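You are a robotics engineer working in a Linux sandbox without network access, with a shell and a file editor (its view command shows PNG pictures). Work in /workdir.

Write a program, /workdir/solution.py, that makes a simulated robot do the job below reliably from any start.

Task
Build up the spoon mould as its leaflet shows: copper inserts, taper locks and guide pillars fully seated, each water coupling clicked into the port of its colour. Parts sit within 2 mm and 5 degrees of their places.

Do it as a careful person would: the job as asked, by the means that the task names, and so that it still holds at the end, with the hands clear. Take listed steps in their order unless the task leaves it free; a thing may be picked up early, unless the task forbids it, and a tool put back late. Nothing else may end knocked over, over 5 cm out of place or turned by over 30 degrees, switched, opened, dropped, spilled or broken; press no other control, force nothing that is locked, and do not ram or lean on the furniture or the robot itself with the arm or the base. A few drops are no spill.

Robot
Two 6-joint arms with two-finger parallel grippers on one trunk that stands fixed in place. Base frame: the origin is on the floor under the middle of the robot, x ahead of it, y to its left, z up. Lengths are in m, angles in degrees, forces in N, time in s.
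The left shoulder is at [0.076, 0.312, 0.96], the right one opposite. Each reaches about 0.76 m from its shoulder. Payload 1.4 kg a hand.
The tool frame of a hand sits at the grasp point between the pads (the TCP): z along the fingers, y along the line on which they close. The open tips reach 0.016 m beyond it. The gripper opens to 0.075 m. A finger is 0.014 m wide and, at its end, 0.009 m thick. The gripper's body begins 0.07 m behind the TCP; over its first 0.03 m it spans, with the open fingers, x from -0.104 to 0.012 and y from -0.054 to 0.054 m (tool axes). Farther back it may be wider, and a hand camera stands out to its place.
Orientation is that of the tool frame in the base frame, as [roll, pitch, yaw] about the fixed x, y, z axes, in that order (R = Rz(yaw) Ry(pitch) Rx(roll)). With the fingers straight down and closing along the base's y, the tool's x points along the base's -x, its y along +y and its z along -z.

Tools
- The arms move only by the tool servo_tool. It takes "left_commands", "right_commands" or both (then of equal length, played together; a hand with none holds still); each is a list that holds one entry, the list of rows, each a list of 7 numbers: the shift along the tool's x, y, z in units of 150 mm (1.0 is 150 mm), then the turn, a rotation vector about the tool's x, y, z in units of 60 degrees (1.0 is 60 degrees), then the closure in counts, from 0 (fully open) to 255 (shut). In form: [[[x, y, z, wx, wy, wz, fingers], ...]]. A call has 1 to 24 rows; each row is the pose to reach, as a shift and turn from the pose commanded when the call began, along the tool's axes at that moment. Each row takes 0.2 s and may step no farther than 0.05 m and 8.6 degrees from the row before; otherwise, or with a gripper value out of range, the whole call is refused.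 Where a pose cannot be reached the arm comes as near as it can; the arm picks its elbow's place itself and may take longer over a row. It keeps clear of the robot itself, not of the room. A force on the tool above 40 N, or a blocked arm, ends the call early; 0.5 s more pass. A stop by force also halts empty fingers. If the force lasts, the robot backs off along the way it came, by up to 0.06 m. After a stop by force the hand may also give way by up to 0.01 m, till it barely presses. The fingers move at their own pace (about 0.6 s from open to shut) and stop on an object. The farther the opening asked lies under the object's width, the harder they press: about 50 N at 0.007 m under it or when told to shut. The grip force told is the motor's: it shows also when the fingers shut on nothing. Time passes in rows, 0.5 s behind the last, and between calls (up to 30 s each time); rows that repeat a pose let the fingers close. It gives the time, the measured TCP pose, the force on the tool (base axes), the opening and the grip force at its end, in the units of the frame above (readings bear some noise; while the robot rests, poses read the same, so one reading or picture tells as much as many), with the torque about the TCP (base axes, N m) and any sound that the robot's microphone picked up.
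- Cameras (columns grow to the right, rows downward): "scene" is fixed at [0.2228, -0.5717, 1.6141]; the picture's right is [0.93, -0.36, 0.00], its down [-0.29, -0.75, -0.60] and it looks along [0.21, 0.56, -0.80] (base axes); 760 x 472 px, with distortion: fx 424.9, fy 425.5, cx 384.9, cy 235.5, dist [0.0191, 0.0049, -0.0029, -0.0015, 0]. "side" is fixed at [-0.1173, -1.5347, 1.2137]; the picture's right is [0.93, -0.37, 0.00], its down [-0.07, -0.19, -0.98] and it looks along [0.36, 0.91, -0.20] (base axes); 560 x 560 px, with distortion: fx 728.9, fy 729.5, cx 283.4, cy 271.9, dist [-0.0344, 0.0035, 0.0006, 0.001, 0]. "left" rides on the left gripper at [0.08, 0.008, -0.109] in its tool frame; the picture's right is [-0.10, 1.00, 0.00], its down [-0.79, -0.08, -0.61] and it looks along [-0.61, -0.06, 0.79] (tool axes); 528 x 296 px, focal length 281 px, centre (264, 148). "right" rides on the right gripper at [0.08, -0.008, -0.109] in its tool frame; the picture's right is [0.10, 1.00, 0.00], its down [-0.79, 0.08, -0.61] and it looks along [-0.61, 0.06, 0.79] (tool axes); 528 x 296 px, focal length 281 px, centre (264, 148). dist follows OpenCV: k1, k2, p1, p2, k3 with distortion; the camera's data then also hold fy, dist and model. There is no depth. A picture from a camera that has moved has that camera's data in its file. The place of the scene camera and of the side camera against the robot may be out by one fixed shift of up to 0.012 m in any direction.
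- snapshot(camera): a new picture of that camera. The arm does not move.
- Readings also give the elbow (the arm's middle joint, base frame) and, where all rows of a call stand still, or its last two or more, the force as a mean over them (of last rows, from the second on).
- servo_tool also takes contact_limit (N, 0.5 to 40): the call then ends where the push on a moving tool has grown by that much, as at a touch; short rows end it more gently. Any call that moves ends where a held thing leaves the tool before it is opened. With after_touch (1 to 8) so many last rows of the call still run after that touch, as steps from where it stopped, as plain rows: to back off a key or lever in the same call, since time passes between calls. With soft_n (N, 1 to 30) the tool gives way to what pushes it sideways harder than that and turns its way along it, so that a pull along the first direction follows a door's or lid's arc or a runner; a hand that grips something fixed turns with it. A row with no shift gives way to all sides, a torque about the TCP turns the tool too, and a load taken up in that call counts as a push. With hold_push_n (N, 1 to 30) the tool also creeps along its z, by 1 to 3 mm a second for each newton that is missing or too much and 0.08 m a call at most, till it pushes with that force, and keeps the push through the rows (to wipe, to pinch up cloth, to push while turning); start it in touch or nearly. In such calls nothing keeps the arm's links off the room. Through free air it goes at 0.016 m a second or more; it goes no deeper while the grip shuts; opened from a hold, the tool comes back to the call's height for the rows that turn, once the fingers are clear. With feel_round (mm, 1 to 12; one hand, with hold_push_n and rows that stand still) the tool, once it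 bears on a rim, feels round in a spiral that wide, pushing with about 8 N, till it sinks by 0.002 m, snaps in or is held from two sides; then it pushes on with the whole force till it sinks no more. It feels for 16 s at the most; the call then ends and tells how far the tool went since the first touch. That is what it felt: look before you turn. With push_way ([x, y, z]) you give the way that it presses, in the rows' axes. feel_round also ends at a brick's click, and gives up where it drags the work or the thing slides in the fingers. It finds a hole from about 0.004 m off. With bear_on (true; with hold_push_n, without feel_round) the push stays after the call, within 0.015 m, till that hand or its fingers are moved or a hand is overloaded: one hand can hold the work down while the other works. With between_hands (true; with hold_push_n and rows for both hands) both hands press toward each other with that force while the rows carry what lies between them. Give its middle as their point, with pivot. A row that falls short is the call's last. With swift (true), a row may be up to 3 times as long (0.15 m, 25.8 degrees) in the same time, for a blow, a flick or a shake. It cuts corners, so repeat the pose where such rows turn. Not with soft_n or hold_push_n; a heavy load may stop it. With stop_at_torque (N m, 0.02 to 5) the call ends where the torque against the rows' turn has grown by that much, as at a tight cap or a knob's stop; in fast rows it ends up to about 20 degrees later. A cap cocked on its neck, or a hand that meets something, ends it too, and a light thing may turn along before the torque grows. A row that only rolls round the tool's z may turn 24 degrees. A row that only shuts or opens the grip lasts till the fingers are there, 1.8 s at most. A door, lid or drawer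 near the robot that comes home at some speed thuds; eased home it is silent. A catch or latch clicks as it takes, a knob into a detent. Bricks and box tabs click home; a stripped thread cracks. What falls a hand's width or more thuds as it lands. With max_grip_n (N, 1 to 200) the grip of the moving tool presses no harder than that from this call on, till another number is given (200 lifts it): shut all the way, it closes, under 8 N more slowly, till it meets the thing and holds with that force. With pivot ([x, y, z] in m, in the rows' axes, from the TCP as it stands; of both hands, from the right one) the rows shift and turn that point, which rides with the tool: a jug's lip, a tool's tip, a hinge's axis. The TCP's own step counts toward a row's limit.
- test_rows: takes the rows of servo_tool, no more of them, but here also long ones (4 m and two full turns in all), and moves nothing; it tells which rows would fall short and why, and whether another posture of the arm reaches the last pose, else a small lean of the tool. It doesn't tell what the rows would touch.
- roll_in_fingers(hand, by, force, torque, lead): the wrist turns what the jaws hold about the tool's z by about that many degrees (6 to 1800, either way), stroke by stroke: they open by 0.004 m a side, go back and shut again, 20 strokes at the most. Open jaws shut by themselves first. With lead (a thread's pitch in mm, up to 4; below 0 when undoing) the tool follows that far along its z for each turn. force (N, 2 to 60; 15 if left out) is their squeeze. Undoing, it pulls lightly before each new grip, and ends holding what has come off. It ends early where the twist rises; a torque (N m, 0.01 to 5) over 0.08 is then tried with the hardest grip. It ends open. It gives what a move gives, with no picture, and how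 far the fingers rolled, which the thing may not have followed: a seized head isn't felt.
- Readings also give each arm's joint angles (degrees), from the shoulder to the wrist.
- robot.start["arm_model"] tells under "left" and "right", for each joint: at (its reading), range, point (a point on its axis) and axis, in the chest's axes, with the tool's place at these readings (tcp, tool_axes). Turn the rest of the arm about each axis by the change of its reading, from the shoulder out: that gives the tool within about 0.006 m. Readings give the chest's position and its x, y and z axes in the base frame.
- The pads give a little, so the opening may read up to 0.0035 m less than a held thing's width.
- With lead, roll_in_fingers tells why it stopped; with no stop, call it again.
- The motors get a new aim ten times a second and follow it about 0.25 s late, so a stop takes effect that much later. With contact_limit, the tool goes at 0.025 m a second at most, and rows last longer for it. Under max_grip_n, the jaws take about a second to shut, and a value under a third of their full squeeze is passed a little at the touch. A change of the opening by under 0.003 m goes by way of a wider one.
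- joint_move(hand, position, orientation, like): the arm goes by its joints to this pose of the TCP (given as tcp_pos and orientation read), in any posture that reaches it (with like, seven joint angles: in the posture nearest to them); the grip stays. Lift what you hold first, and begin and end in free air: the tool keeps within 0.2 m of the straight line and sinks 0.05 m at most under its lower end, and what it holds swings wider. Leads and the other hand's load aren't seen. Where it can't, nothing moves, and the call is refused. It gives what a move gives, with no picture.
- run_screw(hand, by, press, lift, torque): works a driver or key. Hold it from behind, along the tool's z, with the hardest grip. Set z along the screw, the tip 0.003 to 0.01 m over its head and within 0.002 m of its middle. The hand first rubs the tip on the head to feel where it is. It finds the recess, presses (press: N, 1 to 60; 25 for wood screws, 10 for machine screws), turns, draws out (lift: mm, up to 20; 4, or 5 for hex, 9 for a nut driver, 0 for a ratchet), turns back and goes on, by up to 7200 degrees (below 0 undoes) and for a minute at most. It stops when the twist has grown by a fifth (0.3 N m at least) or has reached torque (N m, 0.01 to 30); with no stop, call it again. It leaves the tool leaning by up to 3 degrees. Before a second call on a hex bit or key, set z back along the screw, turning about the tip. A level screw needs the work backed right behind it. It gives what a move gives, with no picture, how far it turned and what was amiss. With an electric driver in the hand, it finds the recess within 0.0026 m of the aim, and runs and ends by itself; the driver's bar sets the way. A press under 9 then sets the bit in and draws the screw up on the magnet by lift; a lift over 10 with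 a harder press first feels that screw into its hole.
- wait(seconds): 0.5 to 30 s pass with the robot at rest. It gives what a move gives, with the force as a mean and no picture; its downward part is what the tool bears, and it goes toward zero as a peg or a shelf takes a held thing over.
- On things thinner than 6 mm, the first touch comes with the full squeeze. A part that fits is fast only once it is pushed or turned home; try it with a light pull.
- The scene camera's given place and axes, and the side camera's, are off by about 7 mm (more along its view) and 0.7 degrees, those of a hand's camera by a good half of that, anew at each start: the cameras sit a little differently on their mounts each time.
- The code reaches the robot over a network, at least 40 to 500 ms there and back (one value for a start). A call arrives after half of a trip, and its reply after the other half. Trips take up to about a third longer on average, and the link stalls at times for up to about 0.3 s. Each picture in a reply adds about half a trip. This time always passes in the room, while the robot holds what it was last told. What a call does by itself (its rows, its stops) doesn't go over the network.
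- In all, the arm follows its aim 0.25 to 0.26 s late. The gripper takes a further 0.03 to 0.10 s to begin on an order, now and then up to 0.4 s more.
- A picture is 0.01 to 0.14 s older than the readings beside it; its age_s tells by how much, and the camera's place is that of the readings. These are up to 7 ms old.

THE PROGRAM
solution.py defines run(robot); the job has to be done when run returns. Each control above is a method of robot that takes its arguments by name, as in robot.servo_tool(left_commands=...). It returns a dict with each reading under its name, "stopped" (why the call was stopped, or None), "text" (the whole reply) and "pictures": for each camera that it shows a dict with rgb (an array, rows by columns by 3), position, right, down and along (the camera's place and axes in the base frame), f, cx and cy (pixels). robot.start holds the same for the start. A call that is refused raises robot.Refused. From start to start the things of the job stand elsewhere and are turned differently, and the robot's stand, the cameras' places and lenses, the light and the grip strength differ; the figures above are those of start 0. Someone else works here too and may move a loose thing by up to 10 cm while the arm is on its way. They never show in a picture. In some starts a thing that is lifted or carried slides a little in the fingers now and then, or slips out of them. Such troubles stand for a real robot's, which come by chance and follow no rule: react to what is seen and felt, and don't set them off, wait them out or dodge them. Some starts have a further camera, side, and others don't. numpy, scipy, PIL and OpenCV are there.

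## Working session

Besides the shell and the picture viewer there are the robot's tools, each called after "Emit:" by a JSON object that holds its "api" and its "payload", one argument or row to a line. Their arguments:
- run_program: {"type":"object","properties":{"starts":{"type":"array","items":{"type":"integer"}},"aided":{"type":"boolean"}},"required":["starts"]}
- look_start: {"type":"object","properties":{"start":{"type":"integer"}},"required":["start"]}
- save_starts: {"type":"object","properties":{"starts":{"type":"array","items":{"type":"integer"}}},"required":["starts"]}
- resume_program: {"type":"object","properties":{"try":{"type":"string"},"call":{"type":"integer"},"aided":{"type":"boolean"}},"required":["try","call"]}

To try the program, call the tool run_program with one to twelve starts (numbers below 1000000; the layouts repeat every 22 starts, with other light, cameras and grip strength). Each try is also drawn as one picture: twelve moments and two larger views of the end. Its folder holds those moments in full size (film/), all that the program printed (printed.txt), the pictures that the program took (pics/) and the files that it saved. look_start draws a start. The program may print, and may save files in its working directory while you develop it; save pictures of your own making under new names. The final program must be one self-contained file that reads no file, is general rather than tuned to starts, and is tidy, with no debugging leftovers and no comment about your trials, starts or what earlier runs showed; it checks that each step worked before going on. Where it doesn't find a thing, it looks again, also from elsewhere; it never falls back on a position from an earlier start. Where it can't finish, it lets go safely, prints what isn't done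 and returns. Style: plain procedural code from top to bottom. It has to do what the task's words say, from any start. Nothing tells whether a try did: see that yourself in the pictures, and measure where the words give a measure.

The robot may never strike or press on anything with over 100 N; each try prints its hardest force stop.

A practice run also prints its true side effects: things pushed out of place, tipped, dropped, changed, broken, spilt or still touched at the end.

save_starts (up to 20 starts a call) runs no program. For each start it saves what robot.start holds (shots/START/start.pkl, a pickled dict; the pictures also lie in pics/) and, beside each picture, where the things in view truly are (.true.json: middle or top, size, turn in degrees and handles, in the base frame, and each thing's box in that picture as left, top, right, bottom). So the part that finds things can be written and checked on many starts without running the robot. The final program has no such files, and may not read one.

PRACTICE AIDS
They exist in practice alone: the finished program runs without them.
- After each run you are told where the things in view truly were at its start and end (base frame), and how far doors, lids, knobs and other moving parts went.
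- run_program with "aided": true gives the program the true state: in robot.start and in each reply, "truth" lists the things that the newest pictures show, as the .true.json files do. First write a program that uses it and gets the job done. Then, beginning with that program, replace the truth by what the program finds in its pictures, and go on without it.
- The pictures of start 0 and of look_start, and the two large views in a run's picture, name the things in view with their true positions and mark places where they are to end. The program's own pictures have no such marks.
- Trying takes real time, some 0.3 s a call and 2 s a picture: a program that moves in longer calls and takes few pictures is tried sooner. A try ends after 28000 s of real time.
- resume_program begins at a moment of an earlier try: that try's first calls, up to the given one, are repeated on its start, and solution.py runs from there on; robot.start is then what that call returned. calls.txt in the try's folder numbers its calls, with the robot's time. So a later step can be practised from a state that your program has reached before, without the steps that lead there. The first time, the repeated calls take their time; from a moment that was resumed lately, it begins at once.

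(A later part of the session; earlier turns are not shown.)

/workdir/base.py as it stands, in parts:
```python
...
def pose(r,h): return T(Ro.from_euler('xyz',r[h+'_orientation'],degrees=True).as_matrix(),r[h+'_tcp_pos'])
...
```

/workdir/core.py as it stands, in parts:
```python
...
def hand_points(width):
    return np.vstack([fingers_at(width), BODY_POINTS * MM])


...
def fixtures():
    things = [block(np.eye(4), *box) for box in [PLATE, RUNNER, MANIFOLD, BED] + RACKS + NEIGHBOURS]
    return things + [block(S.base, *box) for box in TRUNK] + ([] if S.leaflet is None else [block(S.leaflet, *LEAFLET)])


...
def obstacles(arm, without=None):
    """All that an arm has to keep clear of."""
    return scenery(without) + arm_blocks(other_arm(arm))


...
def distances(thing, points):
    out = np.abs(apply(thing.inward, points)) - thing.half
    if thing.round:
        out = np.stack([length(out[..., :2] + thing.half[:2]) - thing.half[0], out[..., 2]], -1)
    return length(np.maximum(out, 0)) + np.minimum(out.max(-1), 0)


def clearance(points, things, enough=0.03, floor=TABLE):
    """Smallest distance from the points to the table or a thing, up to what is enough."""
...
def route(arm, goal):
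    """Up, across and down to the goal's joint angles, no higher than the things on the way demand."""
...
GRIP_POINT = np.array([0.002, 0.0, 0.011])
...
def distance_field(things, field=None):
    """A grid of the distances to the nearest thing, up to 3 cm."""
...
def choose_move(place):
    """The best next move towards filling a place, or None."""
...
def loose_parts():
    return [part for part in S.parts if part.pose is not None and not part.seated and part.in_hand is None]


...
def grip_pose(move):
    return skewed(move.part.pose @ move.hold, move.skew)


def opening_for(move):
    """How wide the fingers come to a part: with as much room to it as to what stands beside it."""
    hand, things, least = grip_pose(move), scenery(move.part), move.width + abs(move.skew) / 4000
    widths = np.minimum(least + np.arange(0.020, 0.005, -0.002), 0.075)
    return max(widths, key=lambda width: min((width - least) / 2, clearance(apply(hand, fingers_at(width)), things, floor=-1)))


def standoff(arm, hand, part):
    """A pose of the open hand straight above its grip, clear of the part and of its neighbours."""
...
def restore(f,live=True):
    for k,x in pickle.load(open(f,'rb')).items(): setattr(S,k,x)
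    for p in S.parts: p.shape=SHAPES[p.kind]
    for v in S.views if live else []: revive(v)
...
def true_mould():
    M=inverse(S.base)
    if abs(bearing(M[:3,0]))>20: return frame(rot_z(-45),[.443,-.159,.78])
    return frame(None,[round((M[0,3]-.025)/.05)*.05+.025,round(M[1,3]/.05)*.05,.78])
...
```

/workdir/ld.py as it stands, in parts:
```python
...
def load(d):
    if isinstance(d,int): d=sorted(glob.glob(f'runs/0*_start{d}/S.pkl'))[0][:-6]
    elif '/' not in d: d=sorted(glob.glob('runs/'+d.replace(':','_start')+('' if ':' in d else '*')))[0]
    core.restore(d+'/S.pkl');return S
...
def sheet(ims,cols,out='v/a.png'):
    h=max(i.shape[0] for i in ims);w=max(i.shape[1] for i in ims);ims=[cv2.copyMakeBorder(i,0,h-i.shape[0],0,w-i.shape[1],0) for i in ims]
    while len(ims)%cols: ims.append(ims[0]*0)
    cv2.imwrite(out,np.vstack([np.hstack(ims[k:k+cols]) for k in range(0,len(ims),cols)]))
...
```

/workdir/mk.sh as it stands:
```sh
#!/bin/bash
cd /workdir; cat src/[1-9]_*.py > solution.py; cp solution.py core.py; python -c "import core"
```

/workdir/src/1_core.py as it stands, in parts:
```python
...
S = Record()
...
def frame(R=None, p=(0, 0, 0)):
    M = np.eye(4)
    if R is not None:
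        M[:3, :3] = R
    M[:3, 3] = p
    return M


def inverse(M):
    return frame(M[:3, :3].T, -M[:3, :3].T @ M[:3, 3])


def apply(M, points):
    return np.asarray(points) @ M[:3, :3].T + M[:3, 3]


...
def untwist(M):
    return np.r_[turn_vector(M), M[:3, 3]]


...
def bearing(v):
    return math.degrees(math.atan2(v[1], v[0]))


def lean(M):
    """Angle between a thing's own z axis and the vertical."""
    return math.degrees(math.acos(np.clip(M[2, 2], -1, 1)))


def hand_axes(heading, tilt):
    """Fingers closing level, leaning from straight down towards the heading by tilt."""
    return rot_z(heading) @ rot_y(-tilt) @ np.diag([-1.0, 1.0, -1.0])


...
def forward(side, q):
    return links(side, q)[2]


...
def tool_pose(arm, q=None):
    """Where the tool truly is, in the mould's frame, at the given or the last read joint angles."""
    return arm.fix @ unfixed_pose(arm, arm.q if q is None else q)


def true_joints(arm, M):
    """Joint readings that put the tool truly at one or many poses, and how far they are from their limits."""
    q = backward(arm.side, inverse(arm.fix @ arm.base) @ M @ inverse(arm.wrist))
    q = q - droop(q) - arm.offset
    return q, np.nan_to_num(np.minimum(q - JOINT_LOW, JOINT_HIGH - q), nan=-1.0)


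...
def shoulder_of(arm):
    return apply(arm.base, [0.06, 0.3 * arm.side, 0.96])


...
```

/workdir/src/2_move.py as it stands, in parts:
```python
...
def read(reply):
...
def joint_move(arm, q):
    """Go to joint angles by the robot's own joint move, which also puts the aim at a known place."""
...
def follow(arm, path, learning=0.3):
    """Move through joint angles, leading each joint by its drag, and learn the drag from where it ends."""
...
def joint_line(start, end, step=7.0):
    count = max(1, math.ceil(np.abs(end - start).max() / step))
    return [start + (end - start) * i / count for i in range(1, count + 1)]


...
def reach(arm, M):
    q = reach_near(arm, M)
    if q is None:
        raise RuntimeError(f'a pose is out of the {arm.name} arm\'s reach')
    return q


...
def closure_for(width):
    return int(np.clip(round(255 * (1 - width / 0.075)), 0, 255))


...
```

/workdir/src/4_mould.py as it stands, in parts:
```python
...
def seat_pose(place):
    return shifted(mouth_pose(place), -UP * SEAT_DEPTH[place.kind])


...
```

```bash
cd /workdir && head -c 600 runs/026_start150/calls.txt; echo; grep -n "" runs/026_start150/calls.txt | awk '$0 ~ /(31[0-9]|32[0-9]|33[0-9])\.[0-9]/' | head -30; python - <<'E'
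import pickle
s=pickle.load(open('shots/0/start.pkl','rb'))
import pprint
am=s['arm_model']
pprint.pprint(am['left'],width=200)
E
```

```text
1 3.4 s joint_move
2 4.2 s joint_move
3 6.9 s servo_tool
4 6.9 s snapshot
5 12.6 s servo_tool
6 12.7 s snapshot
7 18.2 s servo_tool
8 18.3 s snapshot
9 20.1 s servo_tool
10 20.1 s snapshot
11 23.4 s servo_tool
12 23.5 s snapshot
13 26.3 s servo_tool
14 26.3 s snapshot
15 28.9 s servo_tool
16 29.0 s snapshot
17 32.9 s servo_tool
18 33.0 s snapshot
19 36.8 s servo_tool
20 40.4 s servo_tool
21 40.4 s snapshot
22 46.9 s servo_tool
23 46.9 s snapshot
24 52.7 s servo_tool
25 52.8 s snapshot
26 55.8 s servo_tool
27 55.9 s snapshot
28 58.3 s servo_tool
29 58.4 s snapshot
30 60.7 s servo_tool
31 60.8 s
158:158 310.4 s servo_tool
159:159 312.4 s servo_tool
160:160 313.4 s servo_tool
161:161 313.4 s snapshot
162:162 314.7 s servo_tool
163:163 316.1 s servo_tool
164:164 317.5 s servo_tool
165:165 317.6 s snapshot
166:166 324.5 s servo_tool
167:167 326.1 s wait
168:168 326.9 s joint_move
169:169 327.8 s servo_tool
170:170 331.3 s servo_tool
171:171 331.3 s snapshot
172:172 334.2 s servo_tool
173:173 336.0 s servo_tool
174:174 337.8 s servo_tool
175:175 339.5 s servo_tool
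685:685 1310.5 s servo_tool
686:686 1312.0 s servo_tool
687:687 1313.6 s servo_tool
688:688 1315.2 s servo_tool
689:689 1316.8 s servo_tool
690:690 1318.8 s servo_tool
691:691 1321.6 s servo_tool
692:692 1323.6 s servo_tool
693:693 1325.6 s servo_tool
694:694 1327.6 s servo_tool
695:695 1329.2 s servo_tool
696:696 1330.6 s servo_tool
{'at': [-38.55, 5.16, 0.0, 101.62, 73.81, 90.74, -37.8],
 'axis': [[0.0, 0.0, -1.0], [-0.6232, 0.782, 0.0], [0.0, 0.0, 0.0], [-0.6232, 0.782, 0.0], [-0.6232, 0.782, 0.0], [0.782, 0.6232, -0.0105], [0.0163, -0.0036, 0.9999]],
 'point': [[0.06, 0.3, -0.0409], [0.0757, 0.3124, 0.0], [0.0757, 0.3124, 0.0], [0.0942, 0.3272, 0.2629], [0.2912, 0.4842, 0.2496], [0.3215, 0.5084, 0.1752], [0.29, 0.4839, 0.1403]],
 'range': [[-148.0, 173.0], [-88.0, 118.0], [0.0, 0.0], [2.0, 175.0], [-88.0, 88.0], [2.0, 178.0], [-118.0, 118.0]],
 'slides': [False, False, False, False, False, False, False],
 'tcp': [0.2439, 0.4838, 0.0101],
 'tool_axes': [[-0.9998, -0.0131, 0.0162], [-0.013, 0.9999, 0.0038], [-0.0163, 0.0036, -0.9999]]}
```

View /workdir/runs/026_start150/film.png

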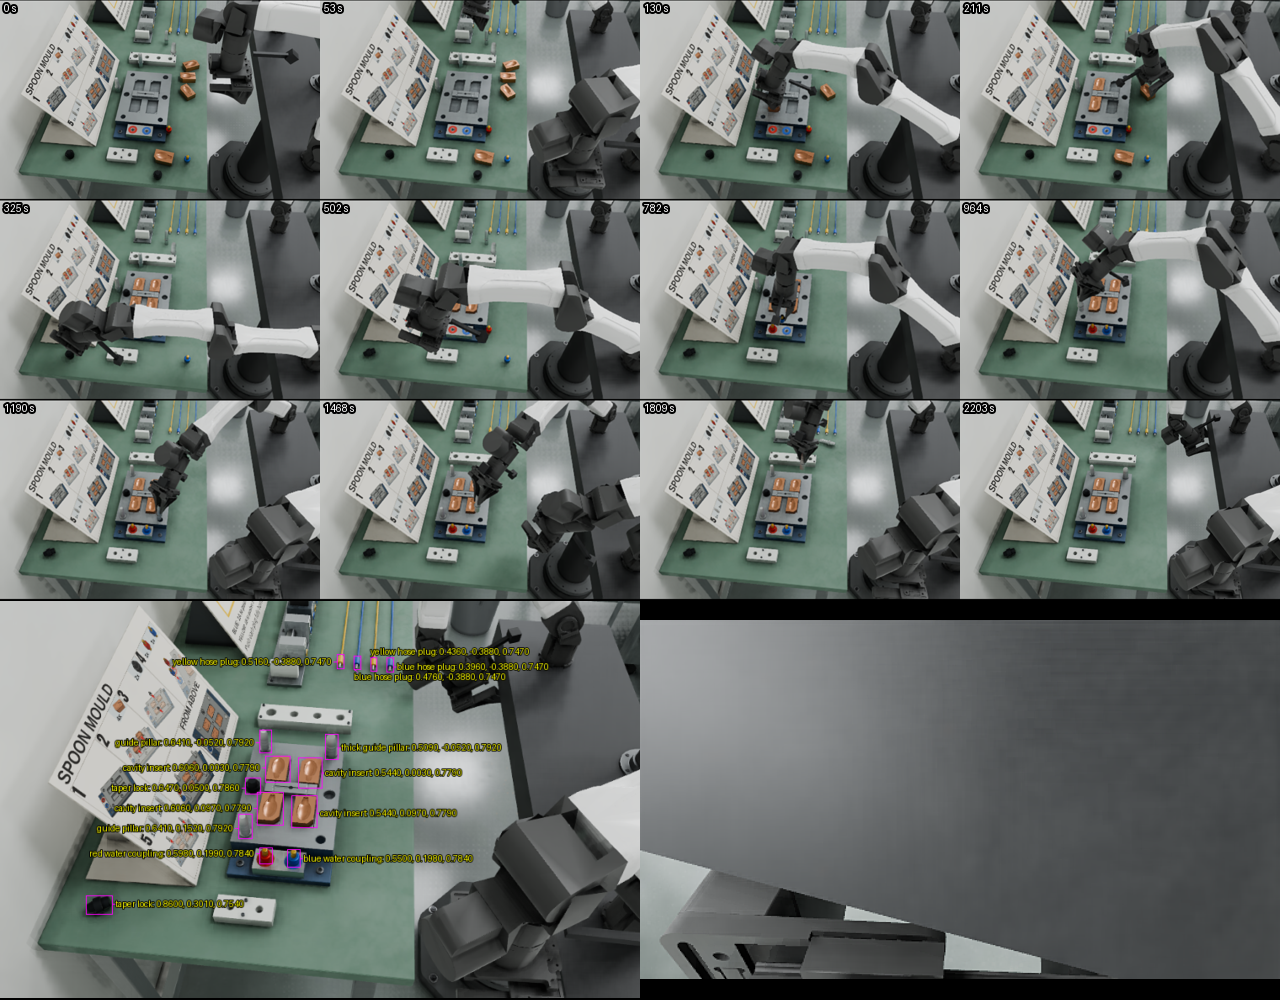

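```bash
cd /workdir && cat > exp.py <<'E'
R=S.robot;restore('/workdir/runs/020_start21/S0.pkl',False);S.robot=R;S.views=[];read(R.start)
S.heard=''
arm=S.arms[0];arm.held=None
def J(r): return np.delete(r['left_joint angles'],2)
def extra(r): return ' | '.join(l for l in r['text'].split('\n') if l and not l.startswith(('time_s','left_','right_','chest')))
def jm(q):
    M=forward(1,q);a=Rotation.from_matrix(M[:3,:3]).as_euler('xyz',degrees=True)
    try: r=R.joint_move(hand='left',position=M[:3,3].tolist(),orientation=a.tolist(),like=np.insert(q,2,0).tolist())
    except R.Refused as e: print('refused',e);return
    read(r);arm.aim=q
    print('JM',q,'d',J(r)-q,'F',np.array(r['left_ft_force']),r['time_s'],extra(r)[:200])
def go(aims,tag=''):
    back=inverse(forward(1,arm.aim));mv=[untwist(back@forward(1,q)) for q in aims]
    r=R.servo_tool(left_commands=[[(m[3:]/.15).tolist()+(m[:3]/math.radians(60)).tolist()+[0] for m in mv]]);read(r);arm.aim=aims[-1]
    e=(forward(1,J(r))[:3,3]-r['left_tcp_pos'])*1000
    print('GO',tag,aims[-1][1:4],'d',J(r)-aims[-1],'F',np.array(r['left_ft_force']),'fk',e,r['time_s'],extra(r)[:200])
    if r['stopped']: jm(arm.reading.copy())
def Q(e,pitch=30,dip=12):
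    b=e-13.76
    q2=90+dip-b*0.488
    return np.array([-35,q2,e,pitch-q2-e+90,90,0.])
jm(Q(80,dip=5))
for step,lo in((2,18),(7,30)):
    e=80;jm(Q(e))
    for t in (60,50,45,40,35,30,26,22,18):
        if t<lo: break
        go(joint_line(arm.aim,Q(t),step)+[Q(t)],f's{step}')
    for t in (22,26,30,35,40,50,60):
        if t>lo: go(joint_line(arm.aim,Q(t),step)+[Q(t)],f's{step}')
for t in (40,30,22,16,30,60): jm(Q(t))
jm(Q(30))
M=forward(1,arm.aim)
print('beyond reach')
for k in (1,1,-1,-1):
    r=R.servo_tool(left_commands=[[[0,0,k*.01*i/.15,0,0,0,0] for i in (1,2,2)]]);read(r);print(k,J(r)-arm.aim,(np.array(r['left_tcp_pos'])-M[:3,3])*1000,np.array(r['left_ft_force']),extra(r))
E
./mk.sh; python chk.py | tail -3
```

```text
unused local k true_parts
unused local None run
unused {'true_parts', 'restore', 'sys'}
```

Emit:
{"api": "resume_program", "payload": {
  "try": "020_start21",
  "call": 33
}}

```text
start 21: the program ran to its end; ended at 118 s after 40 calls; force stops 0; side effects: none; picture: runs/027_start21/film.png
truly, at the start (base frame, m): cavity insert middle [0.423, 0.156, 0.752], turned -136.0 degrees; cavity insert middle [0.377, 0.041, 0.752], turned -146.0 degrees; cavity insert middle [0.418, -0.046, 0.752], turned -70.0 degrees; cavity insert middle [0.441, -0.196, 0.752], turned 53.0 degrees; guide pillar middle [0.687, -0.164, 0.778], turned 163.0 degrees; guide pillar middle [0.691, -0.227, 0.778], turned 27.0 degrees; guide pillar middle [0.552, -0.262, 0.778], turned -149.0 degrees; thick guide pillar middle [0.439, -0.308, 0.778], turned 96.0 degrees; taper lock middle [0.446, 0.041, 0.757], turned 165.0 degrees; taper lock middle [0.405, 0.231, 0.757], turned -156.0 degrees; blue water coupling middle [0.595, 0.271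, 0.763], turned -138.0 degrees; red water coupling middle [0.518, 0.201, 0.763], turned -71.0 degrees; blue hose plug middle [0.396, -0.438, 0.747], turned 180.0 degrees; yellow hose plug middle [0.436, -0.438, 0.747], turned 180.0 degrees; blue hose plug middle [0.476, -0.438, 0.747], turned 180.0 degrees; yellow hose plug middle [0.516, -0.438, 0.747], turned 180.0 degrees
truly, at the end (base frame, m): cavity insert middle [0.423, 0.156, 0.752], turned -136.0 degrees; cavity insert middle [0.377, 0.041, 0.752], turned -146.0 degrees; cavity insert middle [0.418, -0.046, 0.752], turned -70.0 degrees; cavity insert middle [0.441, -0.196, 0.752], turned 53.0 degrees; guide pillar middle [0.687, -0.164, 0.778], turned 163.0 degrees; guide pillar middle [0.691, -0.227, 0.778], turned 27.0 degrees; guide pillar middle [0.552, -0.262, 0.778], turned -149.0 degrees; thick guide pillar middle [0.439, -0.308, 0.778], turned 96.0 degrees; taper lock middle [0.446, 0.041, 0.757], turned 165.0 degrees; taper lock middle [0.405, 0.231, 0.757], turned -156.0 degrees; blue water coupling middle [0.595, 0.271, 0.763], turned -138.0 degrees; red water coupling middle [0.518, 0.201, 0.763], turned -71.0 degrees; yellow hose plug middle [0.516, -0.438, 0.747], turned 180.0 degrees; blue hose plug middle [0.476, -0.438, 0.747], turned 180.0 degrees; yellow hose plug middle [0.436, -0.438, 0.747], turned 180.0 degrees; blue hose plug middle [0.396, -0.438, 0.747], turned 180.0 degrees
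-1 [  0.5 -11.7  25.5 -10.8  -0.2   0. ] [-26.9 -26.9  -9. ] [11.7  7.3 -5.7] left joints allow a turn about the tool's z of: [120.0, -120.0]
END [t=66 real=89 cpu=1 m=106 v=0]
```

```bash
cd /workdir && sed "s/left joints allow a turn about the tool's z of: \[[-0-9., ]*\]//; s/  */ /g" runs/027_start21/log.txt | cut -c1-250
```

```text
JM [-35. 62.7 80. -22.7 90. 0. ] d [ 0.3 -0.8 1.3 5.4 0.1 -1.5] F [-7.1 -5.7 2.7] 67.4 
JM [-35. 69.7 80. -29.7 90. 0. ] d [ 0.3 -1. 0.6 3.2 0.1 -0.6] F [-1.5 -3.3 1.5] 68.3 
GO s2 [ 79.4 60. -19.4] d [ 0.2 -2.1 1.5 -1.5 0.1 -0.6] F [-10.6 -6.7 4.7] fk [0.1 0.6 0.6] 71.2 
GO s2 [ 84.3 50. -14.3] d [ 0.2 -1.9 1.1 -1.2 0.1 -0.6] F [-11.9 -8.5 4.7] fk [-0.2 0.1 -0.2] 73.1 
GO s2 [ 86.8 45. -11.8] d [ 0.2 -2.2 2. -1.6 0.1 -0.6] F [-12.5 -8.7 5.9] fk [-0.1 -0.2 -1. ] 74.6 
GO s2 [89.2 40. -9.2] d [ 0.2 -1.7 1. -1.3 0.1 -0.6] F [-12.2 -9.2 5.8] fk [0.2 0.2 0.4] 76.1 
GO s2 [91.6 35. -6.6] d [ 0.3 -1.7 1.1 -1.2 0.1 -0.6] F [-13.4 -10.5 7.6] fk [-0.2 -0.6 -1. ] 77.5 
GO s2 [94.1 30. -4.1] d [ 0.4 -2.8 3. -2. 0.1 -0.6] F [-15.2 -12.3 6.7] fk [ 0.4 -0.1 0.7] 79.0 
GO s2 [96. 26. -2.] d [ 0.6 -1.2 -0.2 -0.1 0.1 -0.5] F [-5.7 -5.6 4.2] fk [ 0.3 -0.6 -0.3] 80.3 
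GO s2 [98. 22. 0.] d [ 0.6 -1.6 0.7 -0.6 0.1 -0.5] F [-5.4 -5.8 4.3] fk [ 0. -0.4 -0.7] 81.6 
GO s2 [99.9 18. 2.1] d [ 0.6 -2.5 2.6 -1.8 0.1 -0.5] F [-7.6 -6.6 4.8] fk [-0.1 0.1 0.5] 82.8 
GO s2 [98. 22. 0.] d [ 0.6 -0.7 -1.2 0.2 0.1 -0.5] F [-4.6 -4.9 3.4] fk [-0.1 0.1 0.3] 84.1 
GO s2 [96. 26. -2.] d [ 0.5 -0.7 0.4 0.1 0.1 -0.5] F [-5.1 -4.6 2.4] fk [-0.5 0.2 -0.7] 85.4 
GO s2 [94.1 30. -4.1] d [ 0.5 0.2 -1.6 1.1 0.1 -0.5] F [-1.8 -2.8 1.3] fk [-0.1 -0.2 -0.4] 86.6 
GO s2 [91.6 35. -6.6] d [ 0.5 0.8 -1. 1.7 0.1 -0.5] F [ 8.3 4.4 -2.8] fk [ 0. -0.6 0.2] 88.1 
GO s2 [89.2 40. -9.2] d [ 0.4 2.4 -1.2 1.9 0.1 -0.5] F [11.1 6.3 -6.3] fk [-0.5 0.5 -0.3] 89.6 
GO s2 [ 84.3 50. -14.3] d [ 0.4 3. -1.7 2.1 0.1 -0.5] F [11.8 7.1 -8.1] fk [-0.3 0.1 -0. ] 91.5 
GO s2 [ 79.4 60. -19.4] d [ 0.4 2.9 -1.5 2. 0.1 -0.5] F [11. 6.5 -6.8] fk [-0.4 0.1 -0.5] 93.3 
JM [-35. 69.7 80. -29.7 90. 0. ] d [ 0.4 2.5 -1.1 2.7 0.1 -0.5] F [ 7.4 4.7 -5.5] 94.4 
GO s7 [ 79.4 60. -19.4] d [ 0.4 -1.8 1.9 -1.7 0.1 -0.5] F [-8.6 -5.9 4.9] fk [-0.2 -0.3 -0.8] 95.9 
GO s7 [ 84.3 50. -14.3] d [ 0.4 -2.4 2.3 -1.9 0.1 -0.5] F [-11.6 -8.4 6.1] fk [-0. -0.2 -0.3] 97.2 
GO s7 [ 86.8 45. -11.8] d [ 0.4 -2.5 2.2 -1.8 0.1 -0.5] F [-12.4 -9.6 5.4] fk [ 0.2 -0. -0.1] 98.3 
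GO s7 [89.2 40. -9.2] d [ 0.4 -2.7 2.7 -2.1 0.1 -0.5] F [-11.9 -8.8 6.3] fk [ 0.5 -0.4 -0.3] 99.3 
GO s7 [91.6 35. -6.6] d [ 0.3 -3.7 4.6 -3. 0.1 -0.5] F [-13.4 -8.9 5.5] fk [-0.2 0.7 -0.1] 100.4 
GO s7 [94.1 30. -4.1] d [ 0.4 -3.3 3.6 -2.5 0.1 -0.5] F [-11.8 -9.4 5.8] fk [-0.1 0.3 -0.3] 101.6 
GO s7 [91.6 35. -6.6] d [ 0.4 -1.7 0.6 -0.9 0.1 -0.5] F [4. 1.5 1.2] fk [-0.1 0.4 0.4] 102.8 
GO s7 [89.2 40. -9.2] d [ 0.4 -0.1 0.5 0.9 0.1 -0.5] F [ 8.7 4.1 -3.6] fk [0.4 0.4 0.7] 103.8 
GO s7 [ 84.3 50. -14.3] d [ 0.4 2.1 -0.4 1.6 0.1 -0.5] F [11.2 7.4 -5.5] fk [-0.4 -0.1 -0.3] 105.1 
GO s7 [ 79.4 60. -19.4] d [ 0.4 2.5 -1. 1.7 0.1 -0.5] F [10.9 6.5 -8. ] fk [-0.1 -0.3 -0.3] 106.4 
JM [-35. 89.2 40. -9.2 90. 0. ] d [ 0.4 -2.8 0.5 -2.2 0. -0.2] F [-12.9 -8.9 6.5] 107.5 
JM [-35. 94.1 30. -4.1 90. 0. ] d [ 0.5 -1.9 1.5 -1.3 0. -0.2] F [-11. -9.3 4.4] 108.5 
JM [-35. 98. 22. 0. 90. 0.] d [ 0.7 -1.1 1.6 0.4 0. -0.2] F [-11.7 -10.9 4.8] 109.5 
JM [-35. 100.9 16. 3.1 90. 0. ] d [ 0.8 -3. 2.3 -2.8 0. -0.2] F [-5.3 -7.5 5.7] 110.4 
JM [-35. 94.1 30. -4.1 90. 0. ] d [ 0.4 2. -0.7 1.8 0. -0.2] F [ 7.8 4. -5.4] 111.5 
JM [-35. 79.4 60. -19.4 90. 0. ] d [ 0.4 2.6 -0.2 2.4 0. -0.2] F [ 7.9 5.2 -5.3] 112.7 
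JM [-35. 94.1 30. -4.1 90. 0. ] d [ 0.9 -1. 0.4 -1. -0.1 0.2] F [-10.8 -9.7 5.3] 113.9 
beyond reach
1 [ 1.1 4.8 -11.7 5.4 -0.1 0.2] [16.7 -6.2 11.7] [-5.2 -6.5 4.4] left hand out of reach, approached as far as the arm can: row 1 (row 1: the arm is stretched; short by 0.004 m and 0.0 degrees) | 
1 [ 1.1 4.9 -12.9 4.9 -0.2 0. ] [20.7 -2.6 21.4] [-2.6 -3.1 4.3] left hand out of reach, approached as far as the arm can: row 1 (row 1: the arm is stretched; short by 0.009 m and 0.0 degrees) | 
-1 [ 0.5 -5.5 13.8 -5.7 -0.2 0. ] [-14. -18.2 -16.5] [ 3.6 2.3 -4. ] 
-1 [ 0.5 -11.7 25.5 -10.8 -0.2 0. ] [-26.9 -26.9 -9. ] [11.7 7.3 -5.7] 
END [t=66 real=89 cpu=1 m=106 v=0]
```

```bash
cd /workdir && cat > exp.py <<'E'
R=S.robot;restore('/workdir/runs/026_start150/S1.pkl',False);S.robot=R;S.views=[];read(R.start)
print(R.start['text'])
arm=S.arms[0];arm.held=None;arm.fix=np.eye(4)
M=tool_pose(arm);print('tool',M[:3,3]*1000,lean(M),bearing(M[:3,2]),arm.q)
pts=apply(M,hand_points(arm.width))
print([round(distances(t,pts).min()*1000) for t in obstacles(arm)],pts[:,2].min())
print('leaflet',S.leaflet*1000)
from PIL import Image
for c in R.start['pictures'].keys()|{'scene','left'}:
    try: Image.fromarray(R.snapshot(camera=c)['pictures'][c]['rgb']).save(f'x_{c}.png')
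    except Exception as e: print(e)
try: Image.fromarray(R.snapshot(camera='side')['pictures']['side']['rgb']).save(f'x_side.png')
except Exception as e: print(e)
E
```

```text
(no output)
```

Emit:
{"api": "resume_program", "payload": {
  "try": "026_start150",
  "call": 166
}}

```text
start 150: the program ran to its end; ended at 325 s after 3 calls; force stops 1, the hardest at 40 N; side effects: none; picture: runs/028_start150/film.png
truly, at the start (base frame, m): cavity insert middle [0.484, 0.281, 0.752], turned -8.0 degrees; cavity insert middle [0.42, -0.006, 0.752], turned -53.0 degrees; cavity insert middle [0.409, -0.155, 0.752], turned -154.0 degrees; cavity insert middle [0.42, -0.085, 0.752], turned 6.0 degrees; guide pillar middle [0.526, -0.296, 0.778], turned -5.0 degrees; guide pillar middle [0.622, -0.138, 0.778], turned 171.0 degrees; guide pillar middle [0.691, 0.007, 0.778], turned -87.0 degrees; thick guide pillar middle [0.489, -0.216, 0.778], turned -76.0 degrees; taper lock middle [0.79, 0.302, 0.757], turned -151.0 degrees; taper lock middle [0.497, 0.344, 0.757], turned 39.0 degrees; blue water coupling middle [0.408, 0.285, 0.763], turned -110.0 degrees; red water coupling middle [0.476, 0.181, 0.763], turned 33.0 degrees; blue hose plug middle [0.396, -0.388, 0.747], turned 180.0 degrees; yellow hose plug middle [0.436, -0.388, 0.747], turned 180.0 degrees; blue hose plug middle [0.476, -0.388, 0.747], turned 180.0 degrees; yellow hose plug middle [0.516, -0.388, 0.747], turned 180.0 degrees
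truly, at the end (base frame, m): cavity insert middle [0.544, 0.003, 0.779], turned -90.0 degrees; cavity insert middle [0.544, 0.097, 0.779], turned 90.0 degrees; cavity insert middle [0.606, 0.003, 0.779], turned -90.0 degrees; cavity insert middle [0.606, 0.097, 0.779], turned 90.0 degrees; guide pillar middle [0.526, -0.296, 0.778], turned -5.0 degrees; guide pillar middle [0.622, -0.138, 0.778], turned 171.0 degrees; guide pillar middle [0.691, 0.007, 0.778], turned -87.0 degrees; thick guide pillar middle [0.489, -0.216, 0.778], turned -76.0 degrees; taper lock middle [0.79, 0.302, 0.757], turned -151.0 degrees; taper lock middle [0.647, 0.05, 0.786], turned -8.0 degrees; blue water coupling middle [0.408, 0.285, 0.763], turned -110.0 degrees; red water coupling middle [0.476, 0.181, 0.763], turned 33.0 degrees; mould leaflet middle [0.815, 0.049, 0.873], turned -90.0 degrees; blue hose plug middle [0.396, -0.388, 0.747], turned 180.0 degrees; yellow hose plug middle [0.436, -0.388, 0.747], turned 180.0 degrees; blue hose plug middle [0.476, -0.388, 0.747], turned 180.0 degrees
 [   0.     0.     0.  1000. ]]
END [t=94 real=273 cpu=3 m=106 v=0]
```

```bash
cd /workdir && cut -c1-200 runs/028_start150/log.txt; ls runs/028_start150; python - <<'E'
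import cv2,glob,numpy as np
ims=[cv2.imread(f) for f in sorted(glob.glob('runs/028_start150/x_*.png'))]
from ld import sheet
sheet(ims,2)
E
```

```text
time_s: 323.1
left_tcp_pos: [0.767, 0.3103, 0.8819]
left_orientation: [177.5, 60.4, 163.0]
left_ft_force: [17.1, 1.9, -1.1]
left_ft_torque: [-0.03, 0.17, -0.03]
left_gripper_width: 0.0392
left_grasp_force: 0.1
left_joint angles: [-3.8, 73.6, 0.0, 28.8, 18.4, 74.4, -10.5]
left_elbow: [0.3327, 0.3202, 1.036]
right_tcp_pos: [0.2416, -0.417, 1.0032]
right_orientation: [-179.3, -0.2, 178.8]
right_ft_force: [-0.1, 0.1, 0.2]
right_ft_torque: [0.0, 0.0, 0.02]
right_gripper_width: 0.0751
right_grasp_force: 0.0
right_joint angles: [-27.1, -3.8, 0.0, 103.0, 80.6, 90.7, -25.9]
right_elbow: [0.0616, -0.3053, 1.2239]
left joints allow a turn about the tool's z of: [100.0, -130.0]
chest position: [0.0, 0.0001, 0.9601]
chest axes: [[1.0, 0.0, 0.0], [0.0, 1.0, 0.0], [0.0, 0.0, 1.0]]
stops so far: 1, the hardest at 40 N
stopped in row 19 (left hand): the force on the tool passed its limit at 40 N (the readings are from after the stop); the commanded pose is now the measured one
tool [195.6 257.5  81.2] 125.07546545944429 -14.815303710600233 [ -3.7  73.5  28.9  18.5  74.5 -10.5]
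[151, 241, 127, 137, 435, 89, 548, 597, 648, 421, 442, 651, 15, 364, 465, 408, 134, 96, 85, 73, 147, 138, 133, 217, 205, 206, 228, 217, 218, 283, 279, 265, 417, 413, 397, 574, 570, 560, 509, 505, 493,
leaflet [[ 890.9  -17.5  453.9  148. ]
 [  15.6  999.8    7.9    0. ]
 [-454.     0.   891.   -40. ]
 [   0.     0.     0.  1000. ]]
END [t=94 real=273 cpu=3 m=106 v=0]
S.pkl
calls.txt
film
film.png
log.txt
pics
printed.txt
solution.py
x_left.png
x_scene.png
x_side.png
```

View /workdir/v/a.png

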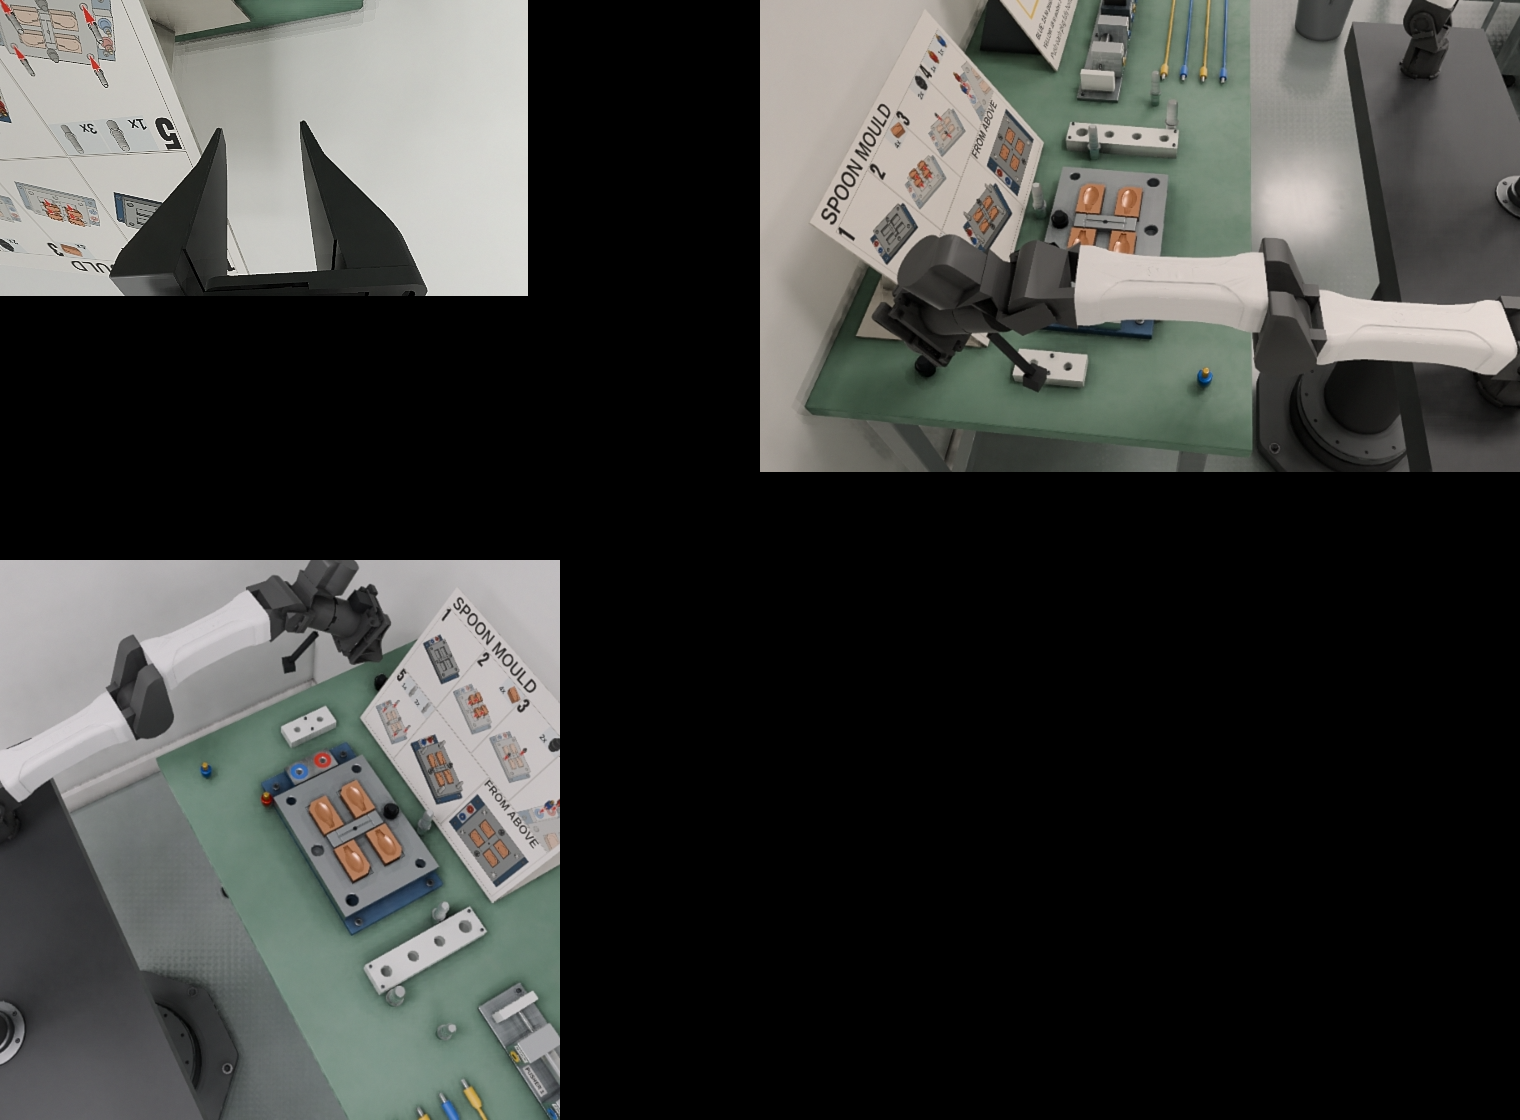

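```bash
cd /workdir && cat > exp.py <<'E'
R=S.robot;restore('/workdir/runs/026_start150/S1.pkl',False);S.robot=R;S.views=[];read(R.start)
arm=S.arms[0];arm.held=None;arm.fix=np.eye(4);S.heard=''
S.field=distance_field(fixtures())
for place in S.places[:5]:
    p=min((p for p in loose_parts() if p.kind==place.kind),key=lambda p:p.pose[0,3]);p.pose=seat_pose(place);p.seated=True;place.part=p
move=choose_move(S.places[5]);print(move.note,move.cost)
arm.closure=closure_for(opening_for(move))
hand=grip_pose(move);above=standoff(arm,hand,move.part);print(reach(arm,hand),reach(arm,above),above[:3,3]*1000)
q_here=arm.q.copy()
arm.q=reach(arm,frame(hand_axes(-20,40),[.05,0,.08]))
path=route(arm,reach(arm,above));arm.q=q_here
for q in path: print(q,round(clearance(apply(tool_pose(arm,q),hand_points(.039)),obstacles(arm),.1)*1000),tool_pose(arm,q)[:3,3]*1000)
def J(r): return np.delete(r['left_joint angles'],2)
def extra(r): return ' | '.join(l for l in r['text'].split('\n') if l and not l.startswith(('time_s','left_','right_','chest')) and 'joints allow' not in l)
def jm(q):
    M=forward(1,q);a=Rotation.from_matrix(M[:3,:3]).as_euler('xyz',degrees=True)
    try: r=R.joint_move(hand='left',position=M[:3,3].tolist(),orientation=a.tolist(),like=np.insert(q,2,0).tolist())
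    except R.Refused as e: print('refused',e);return
    read(r);arm.aim=q
    print('JM',q,'d',J(r)-q,'F',np.array(r['left_ft_force']),r['time_s'],extra(r)[:200])
jm(q_here+[-10,-15,20,-5,0,0])
sw=np.array([-35,0,0,0,0,0])
def tryf(p,tag):
    try: follow(arm,p,learning=0);print(tag,'ok',arm.q,arm.q-p[-1],S.log[-2][4])
    except RuntimeError as e: print(tag,'STOP',arm.q,e);jm(arm.reading.copy())
for k in range(2):
    jm(path[0]+sw+[0,-5,0,0,0,0]);tryf([q+sw for q in path],'fast')
    tryf([q+sw for q in path[::-1]],'back')
for q in path: tryf([q+sw],'one')
E
```

```text
(no output)
```

Emit:
{"api": "resume_program", "payload": {
  "try": "026_start150",
  "call": 166
}}

```text
start 150: the program ran to its end; ended at 364 s after 21 calls; force stops 2, the hardest at 40 N; side effects: none; picture: runs/029_start150/film.png
truly, at the start (base frame, m): cavity insert middle [0.484, 0.281, 0.752], turned -8.0 degrees; cavity insert middle [0.42, -0.006, 0.752], turned -53.0 degrees; cavity insert middle [0.409, -0.155, 0.752], turned -154.0 degrees; cavity insert middle [0.42, -0.085, 0.752], turned 6.0 degrees; guide pillar middle [0.526, -0.296, 0.778], turned -5.0 degrees; guide pillar middle [0.622, -0.138, 0.778], turned 171.0 degrees; guide pillar middle [0.691, 0.007, 0.778], turned -87.0 degrees; thick guide pillar middle [0.489, -0.216, 0.778], turned -76.0 degrees; taper lock middle [0.79, 0.302, 0.757], turned -151.0 degrees; taper lock middle [0.497, 0.344, 0.757], turned 39.0 degrees; blue water coupling middle [0.408, 0.285, 0.763], turned -110.0 degrees; red water coupling middle [0.476, 0.181, 0.763], turned 33.0 degrees; blue hose plug middle [0.396, -0.388, 0.747], turned 180.0 degrees; yellow hose plug middle [0.436, -0.388, 0.747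], turned 180.0 degrees; blue hose plug middle [0.476, -0.388, 0.747], turned 180.0 degrees; yellow hose plug middle [0.516, -0.388, 0.747], turned 180.0 degrees
truly, at the end (base frame, m): cavity insert middle [0.544, 0.003, 0.779], turned -90.0 degrees; cavity insert middle [0.544, 0.097, 0.779], turned 90.0 degrees; cavity insert middle [0.606, 0.003, 0.779], turned -90.0 degrees; cavity insert middle [0.606, 0.097, 0.779], turned 90.0 degrees; guide pillar middle [0.526, -0.296, 0.778], turned -5.0 degrees; guide pillar middle [0.622, -0.138, 0.778], turned 171.0 degrees; guide pillar middle [0.691, 0.007, 0.778], turned -87.0 degrees; thick guide pillar middle [0.489, -0.216, 0.778], turned -76.0 degrees; taper lock middle [0.79, 0.302, 0.757], turned -151.0 degrees; taper lock middle [0.647, 0.05, 0.786], turned -8.0 degrees; blue water coupling middle [0.408, 0.285, 0.763], turned -110.0 degrees; red water coupling middle [0.476, 0.181, 0.763], turned 33.0 degrees; blue hose plug middle [0.396, -0.388, 0.747], turned 180.0 degrees; yellow hose plug middle [0.436, -0.388, 0.747], turned 180.0 degrees; blue hose plug middle [0.476, -0.388, 0.747], turned 180.0 degrees; yellow hose plug middle [0.516, -0.388, 0.747], turned 180.0 degrees
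one ok [-38.6  75.2  39.    1.2  73.7 -10.4] [-0.1 -1.1  1.  -0.2  0.   0.3] [-13.2, -10.5, 2.2]
END [t=364 real=39 cpu=5 m=135 v=0]
```

```bash
cd /workdir && sed 's/  */ /g' runs/029_start150/log.txt | cut -c1-200
```

```text
(0, (0, 60.0, 31), 0, 8.8, 1.0) 9.808574586380885
[ -3.5 80.5 37.6 -2.4 73.7 -10.7] [ -3.5 76.3 38. 1.4 73.7 -10.7] [208.4 254.2 32.4]
[25.1 52. 56.3 26.3 92.6 2.8] 65 [ 49.9 0. 104.1]
[25.1 51.5 51.6 31.4 92.5 2.8] 89 [ 49.9 0. 128.2]
[25.1 51.9 45.5 37.1 92.5 2.8] 100 [ 49.9 0. 152.3]
[19.3 55.6 41.2 33.6 88.6 0.2] 100 [ 92.6 39.1 150.8]
[13.6 59.3 36.8 30. 84.8 -2.4] 75 [130.9 84.8 150.1]
[ 7.8 63. 32.5 26.4 80.9 -5. ] 46 [163.5 136.5 150.2]
[ 2. 66.8 28.2 22.9 77. -7.6] 24 [189.6 193.3 151. ]
[ -3.7 70.5 23.8 19.3 73.2 -10.2] 24 [208.3 254.2 152.3]
[ -3.6 70.8 27.9 16. 73.4 -10.5] 15 [208.3 254.2 128.3]
[ -3.6 72.2 29.8 13.6 73.6 -10.7] 12 [208.3 254.2 104.3]
[ -3.5 72.7 34.3 8.7 73.6 -10.7] 12 [208.3 254.2 80.3]
[ -3.5 74.1 36.8 4.7 73.7 -10.7] 12 [208.3 254.2 56.3]
[ -3.5 76.3 38. 1.4 73.7 -10.7] 10 [208.3 254.2 32.3]
JM [-13.7 58.5 48.9 13.5 74.5 -10.5] d [-1.2 2.5 -1.7 2.5 -0.3 -0.3] F [13.2 6.2 0.5] 328.1 stops so far: 1, the hardest at 40 N
JM [-9.9 47. 56.3 26.3 92.6 2.8] d [-0. 0.9 -2.8 -2. -3.3 -2.2] F [10.2 1.2 4.6] 329.0 stops so far: 1, the hardest at 40 N
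fast ok [-38.3 76.6 36.7 1.8 74.8 -10.9] [ 0.1 0.4 -1.3 0.4 1.1 -0.2] [3.0, 2.7, 2.1]
back ok [-9.7 53.2 55.1 27.2 92.6 3.2] [ 0.2 1.2 -1.2 0.9 0.1 0.4] [5.1, 1.2, 2.2]
JM [-9.9 47. 56.3 26.3 92.6 2.8] d [ 0.2 2.4 -0.8 1. 0. 0.3] F [11.5 1.6 2.6] 339.2 stops so far: 1, the hardest at 40 N
fast ok [-38.2 76.2 39.7 0.2 74.7 -10.8] [ 0.3 -0.1 1.7 -1.2 1.1 -0.1] [5.7, 5.2, 0.5]
back ok [-9.6 54. 55.5 26.6 92.7 3.1] [ 0.3 2.1 -0.8 0.4 0.2 0.3] [9.3, 0.6, 2.1]
one ok [-9.6 53.1 56.2 26.2 92.6 2.7] [ 0.3 1.1 -0.1 -0.1 0. -0.1] [14.3, 1.3, 0.9]
one ok [-9.9 51.4 53.1 29.9 92.6 2.7] [-0. -0.1 1.5 -1.5 0. -0. ] [-0.5, -0.6, -4.2]
one ok [-9.9 50.9 46.4 35.9 92.7 2.8] [-0. -1. 0.9 -1.2 0.1 0. ] [-12.4, -1.2, -2.8]
one ok [-16.1 54.6 42.3 33.1 89.2 0.2] [-0.4 -1. 1.1 -0.5 0.6 0.1] [-13.9, -3.8, -1.8]
one ok [-21.8 59. 37. 29.6 85.2 -2.3] [-0.4 -0.3 0.1 -0.4 0.5 0.1] [-1.6, 0.1, 0.5]
one ok [-27.9 62.8 32.2 25.8 81.2 -5. ] [-0.7 -0.2 -0.3 -0.7 0.3 0. ] [-14.3, -7.2, -2.6]
one ok [-33.4 65.9 29.6 22.2 77.5 -7.7] [-0.4 -0.9 1.4 -0.7 0.5 -0.1] [-10.6, -6.8, 0.1]
 SAID 357.4 stopped in row 3 (left hand): the force on the tool passed its limit at 40 N (the readings are from after the stop); the commanded pose is now the measured one
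one STOP [-38.3 73.2 25.7 21.5 73.8 -10. ] the left arm was stopped: stopped in row 3 (left hand): the force on the tool passed its limit at 40 N (the readings are from after the stop); the commanded 
JM [-38.4 73.3 25.6 21.4 73.7 -10. ] d [ 0. -1.2 0.7 -1.1 0. -0.1] F [-5.6 -3.8 0.1] 358.2 stops so far: 2, the hardest at 40 N
one ok [-38.6 71.5 27.3 16.4 73.4 -10.8] [ 0.1 0.7 -0.6 0.4 0. -0.3] [12.2, 8.6, -0.1]
one ok [-38.6 72.3 34.7 11.1 73.7 -10.8] [-0. 0.1 4.9 -2.6 0.1 -0.1] [-3.1, -3.2, -1.6]
one ok [-38.6 72.7 34.3 8.3 73.7 -10.8] [-0. 0. 0. -0.4 0. -0.1] [0.6, 1.1, 1.2]
one ok [-38.6 74.4 38.5 3.5 73.7 -10.8] [-0.1 0.2 1.7 -1.2 0. -0.1] [7.4, 6.0, 1.6]
one ok [-38.6 75.2 39. 1.2 73.7 -10.4] [-0.1 -1.1 1. -0.2 0. 0.3] [-13.2, -10.5, 2.2]
END [t=364 real=39 cpu=5 m=135 v=0]
```

```bash
cd /workdir && rm exp.py; cat runs/02[56]*/log.txt | grep SAID | sed 's/SAID [0-9.]* //; s/[0-9.]\+/N/g' | cut -c1-230 | sort | uniq -c | sort -rn | head -20
cat > t61.py <<'E'
from ld import *
for f in sorted(glob.glob('runs/0[12][0-9]_start*/S0.pkl')):
    if f<'runs/019': continue
    core.restore(f,False);T=true_mould();out=[]
    for a in S.arms:
        a.fix=np.eye(4)
        p=apply(inverse(T),[.79,.302*a.side,.771]);h=bearing(p-shoulder_of(a));r=[]
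        for tilt in (55,60):
            M=frame(hand_axes(h,tilt),p)@frame(p=-GRIP_POINT);r.append(true_joints(a,M)[0][2])
        out+=[(apply(T,shoulder_of(a))-[.06,.3*a.side,.96])*1000,np.round(r)]
    print(f[5:17],*[np.round(o).astype(int) if np.isfinite(o).all() else np.round(o) for o in out])
E
python t61.py
```

```text
     58    right hand out of reach, approached as far as the arm can: row N (row N: joint N at its end (N is at the shoulder); short by N m and N degrees)
     23    heard: snap
     11    hardest press of base, trunk or arm so far: N N
     10    stopped in row N (left hand): the force on the tool passed its limit at N N (the readings are from after the stop); the commanded pose is now the measured one
     10    right hand out of reach, approached as far as the arm can: row N (row N: the arm would meet the robot's body; short by N m and N degrees) | hardest press of base, trunk or arm so far: N N
      8    right hand out of reach, approached as far as the arm can: row N (row N: the arm would meet the robot's body; short by N m and N degrees)
      4    stopped in row N (left hand): the held thing left the tool; the commanded pose is now the measured one
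      3    the right forearm leant on something, up to N N
      3    right hand out of reach, approached as far as the arm can: row N (row N: the arm would meet the robot's body; short by N m and N degrees) | the right forearm leant on something, up to N N
      3    right hand out of reach, approached as far as the arm can: row N (row N: the arm is stretched; short by N m and N degrees)
      2    the right forearm leant on something, up to N N | hardest press of base, trunk or arm so far: N N
      2    right hand out of reach, approached as far as the arm can: row N (row N: the arm can't take that pose from this posture; short by N m and N degrees)
      1    the right forearm leant on something, up to N N | hardest press of base, trunk or arm so far: N N | stopped in row N (right hand): the arm was blocked (forearm on something outside); the commanded pose is now the measured one
      1    stopped in row N (right hand): the held thing left the tool; the commanded pose is now the measured one
      1    right hand out of reach, approached as far as the arm can: row N (row N: the arm can't take that pose from this posture; short by N m and N degrees) | heard: thud, thud
      1    right hand out of reach, approached as far as the arm can: row N (row N: joint N, N at its end (N is at the shoulder); short by N m and N degrees)
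      1    left hand out of reach, approached as far as the arm can: row N (row N: the arm can't take that pose from this posture; short by N m and N degrees)
019_start114 [14 -2 -1] [nan 40.] [13 -3 -1] [nan 36.]
019_start116 [-7  0 -1] [nan nan] [3 1 3] [nan 19.]
019_start121 [-10  50   0] [nan nan] [ 5 49 -5] [nan 26.]
019_start122 [ 0  0 -1] [nan nan] [-4  1  1] [nan nan]
020_start15/ [15  2 -2] [nan 40.] [-18   0   0] [nan nan]
020_start16/ [5 3 1] [nan 26.] [-5  4 -1] [nan nan]
020_start17/ [ 6 -1  0] [nan 31.] [12 -1 -2] [nan 36.]
020_start18/ [18  2 -1] [24 42] [-7  0  0] [nan nan]
020_start19/ [ 4  0 -1] [nan 24.] [-13  -2   0] [nan nan]
020_start20/ [-2  2  0] [nan nan] [-11  -1   0] [nan nan]
020_start21/ [-9 -3  1] [nan nan] [-8 -4 -1] [nan nan]
025_start115 [4 1 0] [nan 24.] [16  0 -3] [20 41]
025_start117 [-8 -1 -1] [nan nan] [ 2  2 -2] [nan 23.]
025_start120 [ 7  2 -2] [nan 31.] [11  1 -2] [nan 35.]
025_start121 [-8 -1 -1] [nan nan] [ 5 -2 -1] [nan 28.]
025_start123 [-7 -1 -1] [nan nan] [13  0 -3] [nan 38.]
025_start124 [ 2  1 -2] [nan 22.] [-8  6 -2] [nan nan]
026_start136 [16 -4 -4] [22 42] [14 -3 -3] [nan 39.]
026_start139 [-8 -1 -1] [nan nan] [ 2  2 -1] [nan 23.]
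026_start143 [-8  0 -1] [nan nan] [ 6 -3 -1] [nan 29.]
026_start145 [-7 -1 -1] [nan nan] [11  1 -2] [nan 37.]
026_start147 [16 -2 -2] [18 40] [-18   0   0] [nan nan]
026_start148 [ 7  2 -1] [nan 31.] [-3  6 -1] [nan nan]
026_start150 [20  2 -3] [29 45] [-5  1  1] [nan nan]
```

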